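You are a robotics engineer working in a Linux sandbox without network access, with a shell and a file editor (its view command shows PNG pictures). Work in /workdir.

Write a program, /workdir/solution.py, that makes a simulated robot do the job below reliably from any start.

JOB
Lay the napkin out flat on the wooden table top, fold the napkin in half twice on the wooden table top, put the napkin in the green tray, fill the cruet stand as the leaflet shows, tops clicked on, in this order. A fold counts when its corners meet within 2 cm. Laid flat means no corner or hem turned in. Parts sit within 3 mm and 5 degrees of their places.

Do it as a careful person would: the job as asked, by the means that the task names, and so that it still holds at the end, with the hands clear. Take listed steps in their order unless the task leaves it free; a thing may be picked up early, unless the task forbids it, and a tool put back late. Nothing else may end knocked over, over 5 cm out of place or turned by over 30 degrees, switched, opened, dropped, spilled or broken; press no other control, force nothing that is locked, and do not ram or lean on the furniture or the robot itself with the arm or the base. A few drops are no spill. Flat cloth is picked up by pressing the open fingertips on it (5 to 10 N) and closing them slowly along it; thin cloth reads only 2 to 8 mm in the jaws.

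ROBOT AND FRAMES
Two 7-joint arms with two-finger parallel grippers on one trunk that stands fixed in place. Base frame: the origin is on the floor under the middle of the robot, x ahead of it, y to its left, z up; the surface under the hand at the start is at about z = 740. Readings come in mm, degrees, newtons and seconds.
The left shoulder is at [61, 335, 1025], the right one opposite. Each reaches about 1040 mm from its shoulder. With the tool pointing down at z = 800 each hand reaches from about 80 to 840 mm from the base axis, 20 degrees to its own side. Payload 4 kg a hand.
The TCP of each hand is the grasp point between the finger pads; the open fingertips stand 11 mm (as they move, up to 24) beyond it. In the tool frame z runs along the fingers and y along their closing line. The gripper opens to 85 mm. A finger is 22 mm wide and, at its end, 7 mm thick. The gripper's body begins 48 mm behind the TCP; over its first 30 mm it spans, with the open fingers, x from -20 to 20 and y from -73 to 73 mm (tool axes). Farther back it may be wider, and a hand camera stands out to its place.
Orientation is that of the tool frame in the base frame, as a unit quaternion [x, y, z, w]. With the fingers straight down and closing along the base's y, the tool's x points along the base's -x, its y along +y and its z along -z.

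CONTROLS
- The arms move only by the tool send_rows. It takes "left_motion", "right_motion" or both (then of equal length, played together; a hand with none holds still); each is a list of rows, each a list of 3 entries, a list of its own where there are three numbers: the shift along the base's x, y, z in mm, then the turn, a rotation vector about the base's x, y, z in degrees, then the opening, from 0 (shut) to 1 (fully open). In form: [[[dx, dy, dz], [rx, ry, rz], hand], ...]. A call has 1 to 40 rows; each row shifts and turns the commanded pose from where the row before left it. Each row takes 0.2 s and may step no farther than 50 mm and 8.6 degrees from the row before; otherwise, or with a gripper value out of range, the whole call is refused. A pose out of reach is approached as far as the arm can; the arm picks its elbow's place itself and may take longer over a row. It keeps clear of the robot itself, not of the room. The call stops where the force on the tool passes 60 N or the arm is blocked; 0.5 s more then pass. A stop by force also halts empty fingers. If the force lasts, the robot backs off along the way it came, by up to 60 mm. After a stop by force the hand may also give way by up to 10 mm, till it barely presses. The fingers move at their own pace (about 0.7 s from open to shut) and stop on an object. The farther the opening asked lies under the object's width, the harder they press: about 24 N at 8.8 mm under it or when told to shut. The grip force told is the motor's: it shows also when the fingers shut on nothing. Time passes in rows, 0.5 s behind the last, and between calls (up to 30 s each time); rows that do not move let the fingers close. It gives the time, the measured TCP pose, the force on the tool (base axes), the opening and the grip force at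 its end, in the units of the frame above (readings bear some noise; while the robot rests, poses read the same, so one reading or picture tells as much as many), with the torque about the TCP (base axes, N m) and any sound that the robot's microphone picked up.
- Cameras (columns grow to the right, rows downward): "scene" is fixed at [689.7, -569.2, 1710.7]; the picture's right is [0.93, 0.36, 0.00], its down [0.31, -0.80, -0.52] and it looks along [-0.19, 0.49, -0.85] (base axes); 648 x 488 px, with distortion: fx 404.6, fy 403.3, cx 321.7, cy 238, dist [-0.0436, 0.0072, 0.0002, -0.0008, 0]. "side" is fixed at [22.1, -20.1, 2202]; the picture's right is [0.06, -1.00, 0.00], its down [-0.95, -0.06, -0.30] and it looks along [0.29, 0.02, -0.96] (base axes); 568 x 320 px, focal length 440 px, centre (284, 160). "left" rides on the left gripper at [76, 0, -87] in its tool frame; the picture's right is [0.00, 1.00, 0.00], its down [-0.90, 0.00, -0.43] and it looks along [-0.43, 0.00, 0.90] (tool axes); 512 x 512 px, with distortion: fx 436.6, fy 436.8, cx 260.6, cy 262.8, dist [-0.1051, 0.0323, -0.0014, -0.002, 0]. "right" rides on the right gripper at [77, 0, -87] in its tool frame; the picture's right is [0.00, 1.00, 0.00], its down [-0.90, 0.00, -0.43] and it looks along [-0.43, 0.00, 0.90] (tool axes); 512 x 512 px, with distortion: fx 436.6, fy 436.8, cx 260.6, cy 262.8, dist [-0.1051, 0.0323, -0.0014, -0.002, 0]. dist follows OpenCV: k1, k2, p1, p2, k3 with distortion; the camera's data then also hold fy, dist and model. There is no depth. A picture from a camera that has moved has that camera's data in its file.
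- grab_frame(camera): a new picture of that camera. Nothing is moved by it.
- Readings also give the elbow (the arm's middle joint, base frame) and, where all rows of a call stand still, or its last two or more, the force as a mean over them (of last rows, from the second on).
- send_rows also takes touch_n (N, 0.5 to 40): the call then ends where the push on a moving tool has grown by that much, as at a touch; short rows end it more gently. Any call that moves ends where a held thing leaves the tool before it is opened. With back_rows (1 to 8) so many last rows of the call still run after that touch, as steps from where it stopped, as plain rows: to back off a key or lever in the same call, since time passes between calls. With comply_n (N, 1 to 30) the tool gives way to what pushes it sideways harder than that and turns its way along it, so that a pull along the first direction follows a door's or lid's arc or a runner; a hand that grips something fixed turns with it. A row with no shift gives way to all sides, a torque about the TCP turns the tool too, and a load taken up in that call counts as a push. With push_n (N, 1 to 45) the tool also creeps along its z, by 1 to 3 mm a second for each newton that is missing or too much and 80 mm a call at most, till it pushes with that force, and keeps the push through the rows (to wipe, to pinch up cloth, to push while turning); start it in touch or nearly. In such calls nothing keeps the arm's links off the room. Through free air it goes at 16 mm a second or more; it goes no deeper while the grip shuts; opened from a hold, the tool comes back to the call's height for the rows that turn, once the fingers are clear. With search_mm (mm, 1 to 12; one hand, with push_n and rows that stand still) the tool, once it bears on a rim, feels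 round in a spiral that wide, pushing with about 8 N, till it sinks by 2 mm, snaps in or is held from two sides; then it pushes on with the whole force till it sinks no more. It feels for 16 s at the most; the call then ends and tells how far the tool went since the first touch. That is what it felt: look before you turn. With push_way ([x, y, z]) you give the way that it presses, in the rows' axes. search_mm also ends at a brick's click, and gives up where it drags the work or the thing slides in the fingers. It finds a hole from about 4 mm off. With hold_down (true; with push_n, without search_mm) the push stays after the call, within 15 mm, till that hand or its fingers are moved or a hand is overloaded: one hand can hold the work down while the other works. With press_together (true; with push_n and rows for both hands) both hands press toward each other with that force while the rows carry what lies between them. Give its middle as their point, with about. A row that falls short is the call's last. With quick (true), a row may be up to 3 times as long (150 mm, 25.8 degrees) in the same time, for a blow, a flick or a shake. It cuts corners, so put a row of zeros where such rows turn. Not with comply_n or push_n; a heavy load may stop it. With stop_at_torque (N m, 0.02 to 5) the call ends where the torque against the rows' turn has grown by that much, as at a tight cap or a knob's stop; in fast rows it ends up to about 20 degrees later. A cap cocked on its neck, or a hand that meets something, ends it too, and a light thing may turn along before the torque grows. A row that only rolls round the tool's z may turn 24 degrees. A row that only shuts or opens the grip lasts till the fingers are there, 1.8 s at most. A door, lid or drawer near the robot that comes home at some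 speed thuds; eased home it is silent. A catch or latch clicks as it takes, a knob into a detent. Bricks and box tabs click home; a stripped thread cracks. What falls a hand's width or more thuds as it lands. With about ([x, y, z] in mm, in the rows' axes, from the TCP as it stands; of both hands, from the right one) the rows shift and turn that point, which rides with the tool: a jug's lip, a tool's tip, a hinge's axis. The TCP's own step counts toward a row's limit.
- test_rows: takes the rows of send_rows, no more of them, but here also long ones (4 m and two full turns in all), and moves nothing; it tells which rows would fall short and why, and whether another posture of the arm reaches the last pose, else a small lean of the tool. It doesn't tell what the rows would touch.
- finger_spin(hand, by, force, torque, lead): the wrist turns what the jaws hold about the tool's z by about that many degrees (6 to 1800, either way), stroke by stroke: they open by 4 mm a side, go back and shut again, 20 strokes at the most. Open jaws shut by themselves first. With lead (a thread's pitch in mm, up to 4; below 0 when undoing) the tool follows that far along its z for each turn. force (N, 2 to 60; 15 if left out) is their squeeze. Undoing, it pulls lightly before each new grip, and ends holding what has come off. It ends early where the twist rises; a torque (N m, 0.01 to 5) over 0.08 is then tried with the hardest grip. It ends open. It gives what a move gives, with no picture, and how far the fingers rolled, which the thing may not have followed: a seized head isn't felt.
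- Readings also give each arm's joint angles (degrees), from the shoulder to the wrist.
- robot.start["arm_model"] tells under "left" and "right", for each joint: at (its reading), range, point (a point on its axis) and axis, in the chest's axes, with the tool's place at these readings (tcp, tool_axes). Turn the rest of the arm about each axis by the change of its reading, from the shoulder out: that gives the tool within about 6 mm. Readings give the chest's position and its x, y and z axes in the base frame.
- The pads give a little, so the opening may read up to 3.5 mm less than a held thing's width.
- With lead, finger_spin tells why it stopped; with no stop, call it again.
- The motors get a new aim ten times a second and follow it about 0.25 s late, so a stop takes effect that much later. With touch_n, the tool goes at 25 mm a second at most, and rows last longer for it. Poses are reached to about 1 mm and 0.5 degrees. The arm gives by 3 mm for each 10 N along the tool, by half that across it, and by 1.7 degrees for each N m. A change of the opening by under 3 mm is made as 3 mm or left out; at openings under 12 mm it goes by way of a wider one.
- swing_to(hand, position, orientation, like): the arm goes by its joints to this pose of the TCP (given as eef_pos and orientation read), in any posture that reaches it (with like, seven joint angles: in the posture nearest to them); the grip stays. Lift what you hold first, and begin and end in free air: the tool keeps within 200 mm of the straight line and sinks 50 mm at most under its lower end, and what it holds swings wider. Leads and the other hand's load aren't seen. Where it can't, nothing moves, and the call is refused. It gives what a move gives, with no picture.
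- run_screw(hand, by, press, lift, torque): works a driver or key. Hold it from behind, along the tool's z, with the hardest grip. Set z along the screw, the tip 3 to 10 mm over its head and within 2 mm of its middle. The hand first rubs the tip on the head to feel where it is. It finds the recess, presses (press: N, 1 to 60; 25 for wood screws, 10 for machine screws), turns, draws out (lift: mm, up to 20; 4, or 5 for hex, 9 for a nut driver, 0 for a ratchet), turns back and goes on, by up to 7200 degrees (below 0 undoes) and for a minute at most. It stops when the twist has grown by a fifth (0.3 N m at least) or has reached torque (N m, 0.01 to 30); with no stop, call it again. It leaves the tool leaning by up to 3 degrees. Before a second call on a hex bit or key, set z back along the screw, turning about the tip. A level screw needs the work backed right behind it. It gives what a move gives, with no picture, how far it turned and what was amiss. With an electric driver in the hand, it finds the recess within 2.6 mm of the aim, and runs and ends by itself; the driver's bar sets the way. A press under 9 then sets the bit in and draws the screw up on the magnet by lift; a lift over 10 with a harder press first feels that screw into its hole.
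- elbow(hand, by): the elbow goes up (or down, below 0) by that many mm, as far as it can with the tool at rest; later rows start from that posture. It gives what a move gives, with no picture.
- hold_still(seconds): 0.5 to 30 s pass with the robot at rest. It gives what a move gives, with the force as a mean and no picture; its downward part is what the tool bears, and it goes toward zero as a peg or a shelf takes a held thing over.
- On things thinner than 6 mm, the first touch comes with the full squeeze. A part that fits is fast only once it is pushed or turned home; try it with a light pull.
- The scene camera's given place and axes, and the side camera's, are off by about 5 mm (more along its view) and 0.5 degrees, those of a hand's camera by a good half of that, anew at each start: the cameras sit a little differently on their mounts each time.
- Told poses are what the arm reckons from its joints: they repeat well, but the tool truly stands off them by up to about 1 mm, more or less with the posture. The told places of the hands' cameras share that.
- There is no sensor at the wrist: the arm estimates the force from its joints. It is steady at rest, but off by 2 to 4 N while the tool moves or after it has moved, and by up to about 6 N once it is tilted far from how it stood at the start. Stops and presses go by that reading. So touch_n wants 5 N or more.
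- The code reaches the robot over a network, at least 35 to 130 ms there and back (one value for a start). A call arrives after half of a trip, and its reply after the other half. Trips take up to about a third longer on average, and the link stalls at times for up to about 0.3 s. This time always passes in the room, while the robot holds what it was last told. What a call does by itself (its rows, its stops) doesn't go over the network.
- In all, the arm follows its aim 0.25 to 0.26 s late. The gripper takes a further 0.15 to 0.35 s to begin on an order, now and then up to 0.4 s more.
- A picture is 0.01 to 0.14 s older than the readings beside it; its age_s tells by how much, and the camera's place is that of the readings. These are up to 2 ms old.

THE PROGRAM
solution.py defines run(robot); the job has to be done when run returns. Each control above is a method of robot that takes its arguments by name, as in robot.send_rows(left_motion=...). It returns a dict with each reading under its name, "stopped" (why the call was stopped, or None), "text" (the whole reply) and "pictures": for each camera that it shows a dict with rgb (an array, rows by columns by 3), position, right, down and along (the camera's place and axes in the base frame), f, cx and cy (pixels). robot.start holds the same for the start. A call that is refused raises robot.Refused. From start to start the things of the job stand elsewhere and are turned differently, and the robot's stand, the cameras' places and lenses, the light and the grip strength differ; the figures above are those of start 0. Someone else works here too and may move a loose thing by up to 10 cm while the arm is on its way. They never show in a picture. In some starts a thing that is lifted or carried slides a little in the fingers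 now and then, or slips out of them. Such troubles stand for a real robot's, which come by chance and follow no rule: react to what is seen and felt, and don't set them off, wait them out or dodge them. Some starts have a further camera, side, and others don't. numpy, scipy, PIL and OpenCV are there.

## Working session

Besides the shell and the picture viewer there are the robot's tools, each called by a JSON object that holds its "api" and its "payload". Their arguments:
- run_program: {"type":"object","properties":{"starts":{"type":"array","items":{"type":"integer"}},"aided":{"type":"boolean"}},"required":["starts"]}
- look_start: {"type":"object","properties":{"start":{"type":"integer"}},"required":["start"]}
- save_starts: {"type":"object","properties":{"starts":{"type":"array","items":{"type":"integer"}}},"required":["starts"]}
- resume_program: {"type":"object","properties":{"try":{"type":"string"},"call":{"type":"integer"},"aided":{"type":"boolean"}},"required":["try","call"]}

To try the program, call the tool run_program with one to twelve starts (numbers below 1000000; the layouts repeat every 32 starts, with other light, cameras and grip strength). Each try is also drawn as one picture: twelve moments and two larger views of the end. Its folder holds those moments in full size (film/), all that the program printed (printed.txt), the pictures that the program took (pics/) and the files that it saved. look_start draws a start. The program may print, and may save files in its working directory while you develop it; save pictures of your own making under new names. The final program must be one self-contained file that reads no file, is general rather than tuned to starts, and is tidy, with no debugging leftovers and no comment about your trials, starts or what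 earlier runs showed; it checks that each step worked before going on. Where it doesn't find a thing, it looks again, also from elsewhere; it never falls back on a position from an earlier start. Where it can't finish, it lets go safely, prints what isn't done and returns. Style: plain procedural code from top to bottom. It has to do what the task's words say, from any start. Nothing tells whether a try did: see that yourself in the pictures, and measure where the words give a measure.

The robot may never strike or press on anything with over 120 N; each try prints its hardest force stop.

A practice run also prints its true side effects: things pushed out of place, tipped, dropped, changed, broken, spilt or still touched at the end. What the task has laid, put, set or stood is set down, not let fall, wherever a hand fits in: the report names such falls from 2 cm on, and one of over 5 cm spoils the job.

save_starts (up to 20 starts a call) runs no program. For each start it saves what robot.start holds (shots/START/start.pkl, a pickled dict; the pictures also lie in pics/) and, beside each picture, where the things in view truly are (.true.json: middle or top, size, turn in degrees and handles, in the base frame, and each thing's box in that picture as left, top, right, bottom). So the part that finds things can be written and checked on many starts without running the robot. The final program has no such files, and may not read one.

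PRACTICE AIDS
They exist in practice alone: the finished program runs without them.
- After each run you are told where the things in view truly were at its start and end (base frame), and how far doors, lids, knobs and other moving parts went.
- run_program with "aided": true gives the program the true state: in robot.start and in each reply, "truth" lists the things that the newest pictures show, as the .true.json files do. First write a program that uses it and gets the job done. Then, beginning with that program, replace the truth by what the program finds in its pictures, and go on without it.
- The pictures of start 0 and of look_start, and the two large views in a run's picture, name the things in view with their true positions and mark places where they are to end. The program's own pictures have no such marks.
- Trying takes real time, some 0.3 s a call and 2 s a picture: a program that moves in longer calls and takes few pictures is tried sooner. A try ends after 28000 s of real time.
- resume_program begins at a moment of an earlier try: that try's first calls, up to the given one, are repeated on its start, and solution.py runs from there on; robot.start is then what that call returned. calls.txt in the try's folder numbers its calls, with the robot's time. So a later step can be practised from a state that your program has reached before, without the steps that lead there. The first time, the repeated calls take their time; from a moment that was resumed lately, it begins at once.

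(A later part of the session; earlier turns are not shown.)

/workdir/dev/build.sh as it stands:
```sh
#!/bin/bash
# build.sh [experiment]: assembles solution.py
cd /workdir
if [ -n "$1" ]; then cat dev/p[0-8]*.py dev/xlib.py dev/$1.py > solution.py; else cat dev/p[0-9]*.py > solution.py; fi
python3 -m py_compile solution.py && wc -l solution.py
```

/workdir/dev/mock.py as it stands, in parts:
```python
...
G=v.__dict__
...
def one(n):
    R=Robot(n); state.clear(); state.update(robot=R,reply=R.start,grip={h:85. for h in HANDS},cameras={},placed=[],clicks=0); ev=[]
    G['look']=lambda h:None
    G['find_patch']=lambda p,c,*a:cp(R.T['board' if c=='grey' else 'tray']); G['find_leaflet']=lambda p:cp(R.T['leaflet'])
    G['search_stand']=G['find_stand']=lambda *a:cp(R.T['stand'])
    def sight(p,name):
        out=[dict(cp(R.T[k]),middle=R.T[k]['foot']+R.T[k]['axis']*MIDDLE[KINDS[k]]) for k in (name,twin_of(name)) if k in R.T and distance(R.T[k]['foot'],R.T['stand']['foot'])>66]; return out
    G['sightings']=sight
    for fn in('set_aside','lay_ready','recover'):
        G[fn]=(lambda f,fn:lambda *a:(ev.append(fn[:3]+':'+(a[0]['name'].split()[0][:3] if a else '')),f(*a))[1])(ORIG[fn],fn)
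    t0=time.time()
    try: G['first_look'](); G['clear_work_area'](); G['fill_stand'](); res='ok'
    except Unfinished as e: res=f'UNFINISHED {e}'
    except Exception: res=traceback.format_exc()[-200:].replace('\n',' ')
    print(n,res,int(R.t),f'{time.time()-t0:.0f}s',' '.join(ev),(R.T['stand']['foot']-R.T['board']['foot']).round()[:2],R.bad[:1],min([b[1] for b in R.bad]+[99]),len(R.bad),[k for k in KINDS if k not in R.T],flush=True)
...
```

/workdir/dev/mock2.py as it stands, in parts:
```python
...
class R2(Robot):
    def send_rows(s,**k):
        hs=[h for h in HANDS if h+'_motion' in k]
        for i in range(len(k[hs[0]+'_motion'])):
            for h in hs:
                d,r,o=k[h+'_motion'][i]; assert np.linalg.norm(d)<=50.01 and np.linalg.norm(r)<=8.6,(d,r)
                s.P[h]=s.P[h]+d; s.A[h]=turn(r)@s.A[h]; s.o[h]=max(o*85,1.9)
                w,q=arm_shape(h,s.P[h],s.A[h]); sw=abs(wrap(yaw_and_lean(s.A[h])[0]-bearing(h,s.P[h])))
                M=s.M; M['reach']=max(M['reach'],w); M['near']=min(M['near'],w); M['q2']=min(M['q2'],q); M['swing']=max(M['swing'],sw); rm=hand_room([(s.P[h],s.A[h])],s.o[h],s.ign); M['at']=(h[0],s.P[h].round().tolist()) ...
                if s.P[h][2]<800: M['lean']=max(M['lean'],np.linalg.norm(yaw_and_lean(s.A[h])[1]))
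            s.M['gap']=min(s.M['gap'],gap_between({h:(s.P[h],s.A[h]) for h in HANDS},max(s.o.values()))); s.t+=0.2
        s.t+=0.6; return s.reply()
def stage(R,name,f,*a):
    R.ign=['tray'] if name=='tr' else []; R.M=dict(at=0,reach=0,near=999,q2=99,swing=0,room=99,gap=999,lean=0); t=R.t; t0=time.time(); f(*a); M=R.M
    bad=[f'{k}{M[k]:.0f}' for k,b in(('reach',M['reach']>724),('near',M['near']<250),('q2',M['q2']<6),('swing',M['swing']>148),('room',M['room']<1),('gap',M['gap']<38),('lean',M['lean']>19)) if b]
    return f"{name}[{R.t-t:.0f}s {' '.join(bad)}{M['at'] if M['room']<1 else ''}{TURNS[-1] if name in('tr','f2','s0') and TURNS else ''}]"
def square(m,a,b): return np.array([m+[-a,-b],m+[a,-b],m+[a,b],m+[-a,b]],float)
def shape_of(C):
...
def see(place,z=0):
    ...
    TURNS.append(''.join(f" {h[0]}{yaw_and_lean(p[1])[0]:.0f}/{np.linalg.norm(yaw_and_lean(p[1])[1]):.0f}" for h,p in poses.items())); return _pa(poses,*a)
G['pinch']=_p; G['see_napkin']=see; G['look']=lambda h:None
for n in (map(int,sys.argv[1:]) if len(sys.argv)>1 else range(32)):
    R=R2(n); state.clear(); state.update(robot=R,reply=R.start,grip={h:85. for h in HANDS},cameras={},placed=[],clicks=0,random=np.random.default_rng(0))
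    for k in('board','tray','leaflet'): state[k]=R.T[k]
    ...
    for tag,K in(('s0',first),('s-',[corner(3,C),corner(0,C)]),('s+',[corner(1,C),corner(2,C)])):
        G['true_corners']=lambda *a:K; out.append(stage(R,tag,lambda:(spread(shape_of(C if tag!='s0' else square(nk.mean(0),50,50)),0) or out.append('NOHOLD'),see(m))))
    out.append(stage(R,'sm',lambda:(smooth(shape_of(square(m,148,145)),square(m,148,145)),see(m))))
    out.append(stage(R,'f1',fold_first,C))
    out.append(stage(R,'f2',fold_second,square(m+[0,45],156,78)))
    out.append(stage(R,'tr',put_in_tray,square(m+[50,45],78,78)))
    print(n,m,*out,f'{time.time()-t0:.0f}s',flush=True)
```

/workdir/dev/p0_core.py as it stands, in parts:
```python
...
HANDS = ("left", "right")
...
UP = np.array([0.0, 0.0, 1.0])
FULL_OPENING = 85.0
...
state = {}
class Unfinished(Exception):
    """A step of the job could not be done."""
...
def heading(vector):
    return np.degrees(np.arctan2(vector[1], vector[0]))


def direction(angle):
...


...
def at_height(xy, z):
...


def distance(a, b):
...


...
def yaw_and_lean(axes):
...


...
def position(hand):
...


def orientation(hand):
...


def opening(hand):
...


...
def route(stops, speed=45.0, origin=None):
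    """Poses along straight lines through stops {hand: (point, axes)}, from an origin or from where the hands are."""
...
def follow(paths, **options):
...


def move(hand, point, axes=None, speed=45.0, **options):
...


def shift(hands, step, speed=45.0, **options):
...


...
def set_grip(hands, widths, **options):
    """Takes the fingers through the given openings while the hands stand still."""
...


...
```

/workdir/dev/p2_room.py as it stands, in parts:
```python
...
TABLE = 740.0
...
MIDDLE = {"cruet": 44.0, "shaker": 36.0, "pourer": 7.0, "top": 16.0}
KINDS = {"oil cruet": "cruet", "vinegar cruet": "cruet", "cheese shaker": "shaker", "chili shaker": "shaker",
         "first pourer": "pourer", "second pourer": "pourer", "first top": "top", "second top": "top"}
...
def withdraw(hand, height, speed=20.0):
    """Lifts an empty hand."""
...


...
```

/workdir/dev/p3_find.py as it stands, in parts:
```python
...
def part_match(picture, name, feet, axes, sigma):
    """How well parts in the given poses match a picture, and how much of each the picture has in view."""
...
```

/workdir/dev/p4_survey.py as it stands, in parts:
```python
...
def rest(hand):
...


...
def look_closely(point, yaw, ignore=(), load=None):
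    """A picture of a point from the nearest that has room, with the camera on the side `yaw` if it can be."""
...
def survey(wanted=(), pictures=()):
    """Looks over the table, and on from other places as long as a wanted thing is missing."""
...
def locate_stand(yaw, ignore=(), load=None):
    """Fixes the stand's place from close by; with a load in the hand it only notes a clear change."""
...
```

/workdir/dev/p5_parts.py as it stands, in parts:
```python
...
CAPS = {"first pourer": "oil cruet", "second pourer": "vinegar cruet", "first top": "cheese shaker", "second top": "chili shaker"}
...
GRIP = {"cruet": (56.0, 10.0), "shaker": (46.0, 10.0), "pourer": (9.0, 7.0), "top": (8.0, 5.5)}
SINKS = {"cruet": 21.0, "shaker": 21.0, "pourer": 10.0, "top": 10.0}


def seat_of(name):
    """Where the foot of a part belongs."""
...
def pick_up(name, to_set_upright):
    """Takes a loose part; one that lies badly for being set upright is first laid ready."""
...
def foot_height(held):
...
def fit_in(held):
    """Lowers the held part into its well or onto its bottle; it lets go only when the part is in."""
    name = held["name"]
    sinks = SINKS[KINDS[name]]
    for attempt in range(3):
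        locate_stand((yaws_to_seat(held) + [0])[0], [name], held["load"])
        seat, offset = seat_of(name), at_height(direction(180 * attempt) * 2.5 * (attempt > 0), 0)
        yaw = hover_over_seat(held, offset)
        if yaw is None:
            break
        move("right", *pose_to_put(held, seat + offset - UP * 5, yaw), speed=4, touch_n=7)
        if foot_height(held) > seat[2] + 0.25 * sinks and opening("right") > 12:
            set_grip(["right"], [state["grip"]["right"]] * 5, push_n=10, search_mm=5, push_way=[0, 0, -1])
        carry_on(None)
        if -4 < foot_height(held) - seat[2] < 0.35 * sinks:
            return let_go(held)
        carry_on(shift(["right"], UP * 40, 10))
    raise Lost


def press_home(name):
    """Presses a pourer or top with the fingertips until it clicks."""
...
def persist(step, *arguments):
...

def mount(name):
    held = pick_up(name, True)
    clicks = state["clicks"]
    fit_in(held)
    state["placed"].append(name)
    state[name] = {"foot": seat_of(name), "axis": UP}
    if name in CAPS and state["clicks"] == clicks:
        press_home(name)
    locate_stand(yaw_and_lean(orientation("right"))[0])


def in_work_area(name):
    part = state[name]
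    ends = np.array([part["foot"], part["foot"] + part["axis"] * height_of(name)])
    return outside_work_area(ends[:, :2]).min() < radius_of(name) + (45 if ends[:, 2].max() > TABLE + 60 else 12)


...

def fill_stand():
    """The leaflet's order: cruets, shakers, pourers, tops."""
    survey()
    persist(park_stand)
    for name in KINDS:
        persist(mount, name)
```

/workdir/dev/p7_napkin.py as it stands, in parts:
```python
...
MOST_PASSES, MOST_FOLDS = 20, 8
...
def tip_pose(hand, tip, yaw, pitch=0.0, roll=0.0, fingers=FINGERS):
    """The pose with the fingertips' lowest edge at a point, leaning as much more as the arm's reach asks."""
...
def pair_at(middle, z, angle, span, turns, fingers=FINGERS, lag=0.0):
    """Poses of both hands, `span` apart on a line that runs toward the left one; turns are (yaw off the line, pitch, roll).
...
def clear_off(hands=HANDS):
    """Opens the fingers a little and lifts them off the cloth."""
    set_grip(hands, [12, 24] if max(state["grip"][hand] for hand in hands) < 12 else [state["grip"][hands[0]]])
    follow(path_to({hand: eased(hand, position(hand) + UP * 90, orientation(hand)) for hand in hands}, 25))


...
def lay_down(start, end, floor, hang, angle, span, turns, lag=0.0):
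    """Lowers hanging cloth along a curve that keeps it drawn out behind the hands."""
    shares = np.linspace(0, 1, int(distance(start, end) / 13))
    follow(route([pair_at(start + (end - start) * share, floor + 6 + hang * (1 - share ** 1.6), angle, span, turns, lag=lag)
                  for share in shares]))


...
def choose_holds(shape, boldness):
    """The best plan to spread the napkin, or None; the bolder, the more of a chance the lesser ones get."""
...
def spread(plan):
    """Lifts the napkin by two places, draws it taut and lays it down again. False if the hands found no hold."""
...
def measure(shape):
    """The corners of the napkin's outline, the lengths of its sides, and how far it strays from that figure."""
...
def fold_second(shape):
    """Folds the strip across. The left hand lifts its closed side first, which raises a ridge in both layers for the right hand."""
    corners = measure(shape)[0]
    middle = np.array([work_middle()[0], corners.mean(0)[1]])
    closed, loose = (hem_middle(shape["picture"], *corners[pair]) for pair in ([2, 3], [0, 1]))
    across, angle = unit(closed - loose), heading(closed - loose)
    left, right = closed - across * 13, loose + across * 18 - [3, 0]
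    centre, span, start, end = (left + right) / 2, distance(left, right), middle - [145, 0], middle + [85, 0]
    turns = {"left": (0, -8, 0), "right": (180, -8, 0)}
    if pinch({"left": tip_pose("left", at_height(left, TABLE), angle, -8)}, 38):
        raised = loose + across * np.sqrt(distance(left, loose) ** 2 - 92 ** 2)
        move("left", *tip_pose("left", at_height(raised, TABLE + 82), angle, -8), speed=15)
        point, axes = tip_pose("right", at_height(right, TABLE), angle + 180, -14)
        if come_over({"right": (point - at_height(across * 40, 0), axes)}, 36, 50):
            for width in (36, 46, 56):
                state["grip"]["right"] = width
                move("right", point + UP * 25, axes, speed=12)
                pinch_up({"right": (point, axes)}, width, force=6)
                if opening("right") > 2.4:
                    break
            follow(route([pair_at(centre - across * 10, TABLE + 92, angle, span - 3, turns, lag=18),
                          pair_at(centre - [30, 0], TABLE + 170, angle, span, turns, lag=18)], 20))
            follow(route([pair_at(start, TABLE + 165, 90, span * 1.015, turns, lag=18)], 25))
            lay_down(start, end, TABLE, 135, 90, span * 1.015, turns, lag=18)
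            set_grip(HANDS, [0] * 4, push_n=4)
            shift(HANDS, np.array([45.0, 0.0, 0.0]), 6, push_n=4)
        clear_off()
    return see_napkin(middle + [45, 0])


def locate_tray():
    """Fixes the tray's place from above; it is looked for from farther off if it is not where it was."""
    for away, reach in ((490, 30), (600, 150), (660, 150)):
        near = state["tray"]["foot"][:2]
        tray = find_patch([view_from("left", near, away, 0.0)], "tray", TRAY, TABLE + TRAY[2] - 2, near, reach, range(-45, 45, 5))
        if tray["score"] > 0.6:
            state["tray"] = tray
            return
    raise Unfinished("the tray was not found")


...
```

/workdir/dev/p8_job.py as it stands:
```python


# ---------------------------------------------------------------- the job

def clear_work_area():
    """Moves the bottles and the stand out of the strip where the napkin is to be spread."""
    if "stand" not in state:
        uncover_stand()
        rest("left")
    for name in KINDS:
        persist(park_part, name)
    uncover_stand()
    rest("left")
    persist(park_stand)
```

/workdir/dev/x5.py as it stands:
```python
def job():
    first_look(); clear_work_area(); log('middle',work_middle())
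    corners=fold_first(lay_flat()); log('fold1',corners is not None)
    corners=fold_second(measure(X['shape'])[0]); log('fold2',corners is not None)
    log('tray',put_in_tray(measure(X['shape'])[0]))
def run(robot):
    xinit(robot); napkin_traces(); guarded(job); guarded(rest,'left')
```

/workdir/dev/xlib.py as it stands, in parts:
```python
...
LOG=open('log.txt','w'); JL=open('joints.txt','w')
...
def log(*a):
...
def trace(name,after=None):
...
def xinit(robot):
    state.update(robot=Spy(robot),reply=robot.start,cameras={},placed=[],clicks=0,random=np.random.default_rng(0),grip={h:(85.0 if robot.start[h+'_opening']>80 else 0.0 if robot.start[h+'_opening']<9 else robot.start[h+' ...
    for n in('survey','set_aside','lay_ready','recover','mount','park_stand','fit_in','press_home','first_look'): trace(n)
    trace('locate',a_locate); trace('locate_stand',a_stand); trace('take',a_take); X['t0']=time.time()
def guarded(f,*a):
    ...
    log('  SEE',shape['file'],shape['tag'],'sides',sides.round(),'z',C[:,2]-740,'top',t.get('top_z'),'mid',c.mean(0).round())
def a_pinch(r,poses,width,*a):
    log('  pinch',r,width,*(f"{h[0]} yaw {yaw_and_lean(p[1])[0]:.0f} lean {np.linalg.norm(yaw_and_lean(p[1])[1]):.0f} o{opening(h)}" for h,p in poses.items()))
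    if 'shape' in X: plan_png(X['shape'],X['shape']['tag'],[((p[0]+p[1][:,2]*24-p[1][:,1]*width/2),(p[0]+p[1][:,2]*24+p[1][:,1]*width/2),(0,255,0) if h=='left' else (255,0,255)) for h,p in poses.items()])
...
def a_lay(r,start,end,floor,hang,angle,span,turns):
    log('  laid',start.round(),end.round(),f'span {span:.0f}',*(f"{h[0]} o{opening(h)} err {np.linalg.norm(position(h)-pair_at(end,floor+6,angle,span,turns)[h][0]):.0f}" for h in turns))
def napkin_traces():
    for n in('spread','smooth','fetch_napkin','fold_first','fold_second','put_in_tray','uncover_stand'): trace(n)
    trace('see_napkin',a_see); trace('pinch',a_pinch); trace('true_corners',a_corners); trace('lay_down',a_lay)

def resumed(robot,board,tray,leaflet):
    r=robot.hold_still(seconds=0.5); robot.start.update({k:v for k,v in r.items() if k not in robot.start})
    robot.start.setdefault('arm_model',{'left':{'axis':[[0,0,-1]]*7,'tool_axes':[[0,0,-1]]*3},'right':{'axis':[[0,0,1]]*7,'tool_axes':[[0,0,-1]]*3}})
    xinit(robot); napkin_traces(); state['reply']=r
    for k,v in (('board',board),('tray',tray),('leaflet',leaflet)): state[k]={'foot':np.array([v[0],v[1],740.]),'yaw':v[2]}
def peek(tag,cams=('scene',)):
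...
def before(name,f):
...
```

```bash
cd /workdir && python3 - <<'E'
def edit(f):
    global s,F
    F=f; s=open(f).read()
def save(): open(F,'w').write(s)
def rep(a,b):
    global s
    assert s.count(a)==1,(s.count(a),a)
    s=s.replace(a,b)
def block(start,end,new):
    global s
    i=s.index(start); j=s.index(end,i) if end else len(s)
    s=s[:i]+new+s[j:]
open('dev/ed.py','w').write('''def edit(f):
    global s,F
    F='/workdir/dev/'+f; s=open(F).read()
def save(): open(F,'w').write(s)
def rep(a,b):
    global s
    assert s.count(a)==1,(s.count(a),a)
    s=s.replace(a,b)
def block(start,end,new):
    global s
    i=s.index(start); j=s.index(end,i) if end else len(s)
    s=s[:i]+new+s[j:]
''')
edit('dev/p7_napkin.py')
rep('''    set_grip(hands, [12, 24] if max(state["grip"][hand] for hand in hands) < 12 else [state["grip"][hands[0]]])
''','''    set_grip(hands, [12, 24])
''')
rep('''    follow(route([pair_at(start + (end - start) * share, floor + 6 + hang * (1 - share ** 1.6), angle, span, turns, lag=lag)
                  for share in shares]))
''','''    stops = [pair_at(start + (end - start) * share, floor + 6 + hang * (1 - share ** 1.6), angle, span, turns, lag=lag)
             for share in shares]
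    if follow(route(stops)):
        follow(route(stops[-1:], 15), touch_n=15)
''')
rep('''            shift(HANDS, np.array([45.0, 0.0, 0.0]), 6, push_n=4)
        clear_off()
''','''            shift(HANDS, np.array([45.0, 0.0, 0.0]), 6, push_n=4)
        else:
            move("left", *tip_pose("left", at_height(left, TABLE + 8), angle, -8), speed=15)
        clear_off()
''')
rep('tray["score"] > 0.6','tray["score"] > 0.45')
save()
edit('dev/p5_parts.py')
rep('''SINKS = {"cruet": 21.0, "shaker": 21.0, "pourer": 10.0, "top": 10.0}
''','''SINKS = {"cruet": 21.0, "shaker": 21.0, "pourer": 10.0, "top": 10.0}
# The least score at which a part counts as seen in its place.
SEATED = {"cruet": 0.38, "shaker": 0.4, "pourer": 0.33, "top": 0.7}
''')
rep("seat[2] + 0.25 * sinks and","seat[2] + 0.2 * sinks and")
rep("< 0.35 * sinks:","< 0.28 * sinks:")
block('def mount(','def in_work_area','''def sits_in_place(name):
    """Whether any of a few looks from outside the stand shows the part in its place."""
    seat, kind = seat_of(name), KINDS[name]
    feet = seat + np.mgrid[-4:5, -4:5, :1].reshape(3, -1).T
    for swing in (0, 60, -60):
        picture = look_closely(seat + UP * MIDDLE[kind], heading(seat - state["stand"]["foot"]) + swing)
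        match, in_view = part_match(picture, name, feet, np.tile(UP, (len(feet), 1)), 1.0)
        if (match * (in_view > 0.5)).max() > SEATED[kind]:
            return True
    return False


def note_placed(name):
    state["placed"].append(name)
    state[name] = {"foot": seat_of(name), "axis": UP}


def mount(name):
    """Puts a part in its place. A bottle has to be seen there, and a pourer or top has to be heard to click."""
    held = pick_up(name, True)
    clicks = state["clicks"]
    fit_in(held)
    note_placed(name)
    for _ in range(3):
        if name in CAPS and state["clicks"] == clicks:
            press_home(name)
        locate_stand(yaw_and_lean(orientation("right"))[0])
        if name in CAPS and state["clicks"] > clicks:
            return
        if not sits_in_place(name):
            state["placed"].remove(name)
            del state[name]
            survey()
            if name in state or name in CAPS:
                raise Lost
            note_placed(name)
        if name not in CAPS:
            return
    raise Unfinished(f"the {name} did not click on")


''')
block('def fill_stand',None,'''def fill_stand():
    """The leaflet's order: cruets, shakers, pourers, tops."""
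    rest("left")
    survey()
    persist(park_stand)
    for name in KINDS:
        if name in CAPS and CAPS[name] not in state["placed"]:
            print(f"Not done: mounting the {name} (its bottle is not in the stand)")
        else:
            attempt(f"mounting the {name}", persist, mount, name)
''')
save()
edit('dev/p8_job.py')
s+='''

def let_go_safely():
    """Sets down whatever the hands still hold and lifts them."""
    for hand in HANDS:
        if state["grip"][hand] == 0:
            shift([hand], UP * (TABLE + 15 - position(hand)[2]), 8, touch_n=7)
            set_grip([hand], [min(opening(hand) + 24, FULL_OPENING)])
            withdraw(hand, 70)
    state.pop("held", None)


def attempt(what, step, *arguments):
    """Takes a step of the job; where it fails, lets go and tells what is not done."""
    try:
        step(*arguments)
    except (Unfinished, state["robot"].Refused) as reason:
        print(f"Not done: {what} ({reason})")
        let_go_safely()
        return False
    return True
'''
save()
open('dev/p9_run.py','w').write('''

def run(robot):
    state.update(robot=robot, reply=robot.start, grip=dict.fromkeys(HANDS, FULL_OPENING), cameras={}, placed=[], clicks=0,
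                 random=np.random.default_rng(0))
    if attempt("any of the job", first_look):
        attempt("clearing a place for the napkin", clear_work_area)
        attempt("the napkin", do_napkin)
        attempt("the cruet stand", fill_stand)
        for hand in HANDS:
            rest(hand)
''')
edit('dev/xlib.py')
rep("""    for n in('spread','smooth','fetch_napkin','fold_first','fold_second','put_in_tray','uncover_stand'): trace(n)
    trace('see_napkin',a_see); trace('pinch',a_pinch); trace('true_corners',a_corners); trace('lay_down',a_lay)""",
"""    for n in('spread','smooth','fetch_napkin','fold_first','fold_second','put_in_tray','uncover_stand'): trace(n)
    trace('see_napkin',a_see); trace('pinch_up',a_pinch); trace('known_corners',a_corners); trace('lay_down',a_lay); trace('corners_meet',a_meet)
    trace('choose_holds',lambda r,*a:log('  holds',r and ''.join('C' if 'corner' in h else 'a' for h in r['holds'].values())+f" span {r['span']:.0f} way {r['way']} angle {r['angle']:.0f}"))
    trace('locate_tray',lambda r:log('  tray',state['tray']))
def a_meet(r,shape):
    c=measure(shape)[0]; L=shape['outline'][np.linalg.norm(shape['outline']-c[0],axis=1)<60]; o=heading(c[0]-c[2])
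    log('  MEET',bool(r),shape['tag'],[round(distance(*L[np.argmax(L@direction(o+np.array([-a,a])),axis=0)])) for a in (27,31,35)] if len(L) else '',(np.array(shape['truth'].get('own_corners',np.zeros((4,3))))-[0,0,740]).astype(int).tolist())""")
rep("def a_pinch(r,poses,width,*a):\n    log('  pinch',r,width,","def a_pinch(r,poses,width,*a):\n    log('  pinch',width,")
rep("pair_at(end,floor+6,angle,span,turns)[h][0]):.0f}\" for h in turns))","pair_at(end,floor+6,angle,span,turns)[h][0]):.0f}\" for h in turns))\n    if 100<hang<160: peek('laid',('right',))")
rep("trace('take',a_take);","trace('take',a_take); trace('sits_in_place',lambda r,n:log('  sits',n,r)); before('let_go',lambda:'held' in state and 'stand' in state and log('  depth',round(foot_height(state['held'])-seat_of(state['held']['name'])[2],1)));")
save()
open('dev/x5.py','w').write('''def run(robot):
    xinit(robot); napkin_traces(); globals().update(MOST_PASSES=9,MOST_FOLDS=2,print=lambda *a,**k:(LOG.write(' '.join(map(str,a))+'\\n'),LOG.flush()))
    f=choose_holds
    def capped(*a):
        if state['reply']['clock']>620: raise Unfinished('time cap')
        return f(*a)
    globals()['choose_holds']=capped
    if guarded(first_look):
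        for step in (clear_work_area,do_napkin,fill_stand): guarded(step) or let_go_safely()
        for h in HANDS: rest(h)
''')
edit('dev/mock2.py')
rep("random=np.random.default_rng(0))","random=np.random.default_rng(0),dropped=[])")
rep("(spread(shape_of(C if tag!='s0' else square(nk.mean(0),50,50)),0) or out.append('NOHOLD'),see(m))","((lambda p:spread(p) if p else out.append('NOHOLD'))(choose_holds(shape_of(C if tag!='s0' else square(nk.mean(0),50,50)),0)),see(m))")
rep("fold_first,C)","fold_first,shape_of(C))"); rep("fold_second,square(m+[0,45],156,78))","fold_second,shape_of(square(m+[0,60],156,78)))"); rep("put_in_tray,square(m+[50,45],78,78)))","put_in_tray,shape_of(square(m+[70,60],78,78))))\n    out.append(stage(R,'fe',fetch_napkin,shape_of(square(nk.mean(0),70,70))))")
rep("G['pinch']=_p;","G['pinch']=_p; G['hem_middle']=lambda p,a,b:(a+b)/2;")
rep("s.o[h]=max(o*85,1.9)","s.o[h]=max(o*85,2.9)")
save()
E
dev/build.sh x5 && cd dev && timeout 560 python3 mock2.py 0 1 2 3 4 5 6 7 8 9 10 11 16 17 20 23 2>&1 | cut -c1-330
```

```text
2035 solution.py
0 [470.  15.] s0[33s  l-20/0 r-96/0] s-[29s ] s+[29s ] sm[49s ] f1[26s ] f2[41s  l90/8] tr[29s lean20 l90/20 r90/20] fe[22s ] 1s
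1 [430. -41.] s0[33s gap23 l-20/0 r-102/0] s-[29s ] s+[29s gap21] sm[53s ] f1[26s ] f2[41s  l90/8] tr[29s gap35 lean25 l90/20 r90/25] fe[21s ] 1s
2 [ 462. -100.] s0[34s gap21 l-20/0 r-102/0] s-[28s ] s+[28s ] sm[52s ] f1[25s ] f2[41s  l90/8] tr[29s lean25 l90/25 r90/20] fe[22s ] 1s
3 [422. -77.] s0[32s  l-20/0 r-102/0] s-[28s ] s+[28s ] sm[52s ] f1[31s ] f2[41s  l90/8] tr[28s gap31 lean20 l90/20 r90/20] fe[21s ] 1s
4 [458.  18.] s0[34s gap16 l-20/0 r-100/0] s-[29s ] s+[29s gap37] sm[50s ] f1[26s ] f2[41s  l90/8] tr[29s lean25 l90/25 r90/14] fe[21s ] 1s
5 [470. -22.] s0[33s  l-20/0 r-102/0] s-[29s ] s+[29s ] sm[49s ] f1[26s ] f2[41s  l90/8] tr[29s gap37 lean25 l90/25 r90/14] fe[22s ] 1s
6 [470. -68.] s0[32s  l-20/0 r-101/0] s-[28s ] s+[29s ] sm[53s ] f1[25s ] f2[41s  l90/8] tr[29s gap36 l90/10 r-90/10] fe[22s ] 1s
7 [ 536. -174.] s0[33s lean22 l-20/22 r-102/0] s-[28s ] s+[28s ] sm[52s ] f1[25s ] f2[41s  l90/8] tr[28s gap36 lean20 l90/20 r90/20] fe[21s ] 1s
8 [486. -31.] s0[34s gap20 l-20/0 r-102/0] s-[28s ] s+[29s ] sm[49s ] f1[26s ] f2[41s  l90/8] tr[29s lean20 l90/20 r90/20] fe[21s ] 1s
9 [422. -25.] s0[32s gap10 l-20/0 r-99/0] s-[29s ] s+[29s gap6] sm[53s ] f1[26s ] f2[41s  l90/8] tr[29s gap30 lean25 l90/25 r90/14] fe[20s ] 1s
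10 [442. -55.] s0[32s  l-20/0 r-97/0] s-[28s ] s+[29s ] sm[53s ] f1[26s ] f2[41s  l90/8] tr[30s gap27 lean25 l90/14 r90/25] fe[21s ] 1s
11 [470.  30.] s0[36s  l78/0 r160/0] s-[29s ] s+[29s ] sm[50s reach724] f1[27s ] f2[41s  l90/8] tr[29s lean20 l90/20 r90/20] fe[22s ] 1s
16 [486. -22.] s0[32s  l-20/2 r-102/0] s-[29s ] s+[29s ] sm[49s ] f1[26s ] f2[41s  l90/8] tr[29s lean20 l90/20 r90/20] fe[22s ] 1s
17 [ 438. -131.] s0[33s gap32 l-20/0 r-102/0] s-[28s ] s+[28s ] sm[52s ] f1[31s ] f2[41s  l90/8] tr[28s gap35 lean25 l90/25 r90/20] fe[21s ] 1s
20 [ 446. -140.] s0[32s  l-20/6 r-102/0] s-[28s ] s+[28s ] sm[52s ] f1[31s ] f2[41s  l90/8] tr[29s gap27 lean25 l90/20 r90/25] fe[21s ] 1s
23 [ 536. -108.] s0[33s gap37 lean28 l-20/28 r-102/0] s-[28s ] s+[29s ] sm[53s ] f1[25s ] f2[41s  l90/8] tr[29s  l90/14 r-90/8] fe[22s ] 1s
```

```bash
cd /workdir/dev && sed -i "s/    G\['look'\]=lambda h:None/    G['look']=lambda h:None; G['uncover_stand']=lambda:None; G['part_match']=lambda p,n,f,*a:(np.ones(len(f)),)*2/" mock.py && timeout 500 python3 mock.py 0 3 7 11 16 17 20 23 26 2>&1 | cut -c1-200; grep -E 'pinch True 58|pinch.*58' ../runs/031_start66/log.txt | cut -c1-200
```

```text
0 ok 255 3s set:oil set:che [-120. -308.] [] 99 0 []
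3 ok 244 3s set:oil set:che [-121. -292.] [] 99 0 []
7 ok 239 3s set:oil set:che [-112.    4.] [] 99 0 []
11 ok 243 3s set:oil set:che [ -32. -300.] [] 99 0 []
16 ok 229 3s set:oil set:che [-88.   4.] [] 99 0 []
17 ok 240 2s set:oil set:che [ -80. -220.] [] 99 0 []
20 ok 249 3s set:oil set:che [-120. -292.] [] 99 0 []
23 ok 243 3s set:oil set:che [ -96. -220.] [('leaflet', 0)] -2 12 []
26 ok 255 2s set:oil set:che [  15. -308.] [] 99 0 []
  pinch True 58 l yaw 99 lean 25 o3.6 r yaw 99 lean 20 o2.8
```

```bash
cd /workdir && dev/build.sh x5
```

```text
2035 solution.py
```

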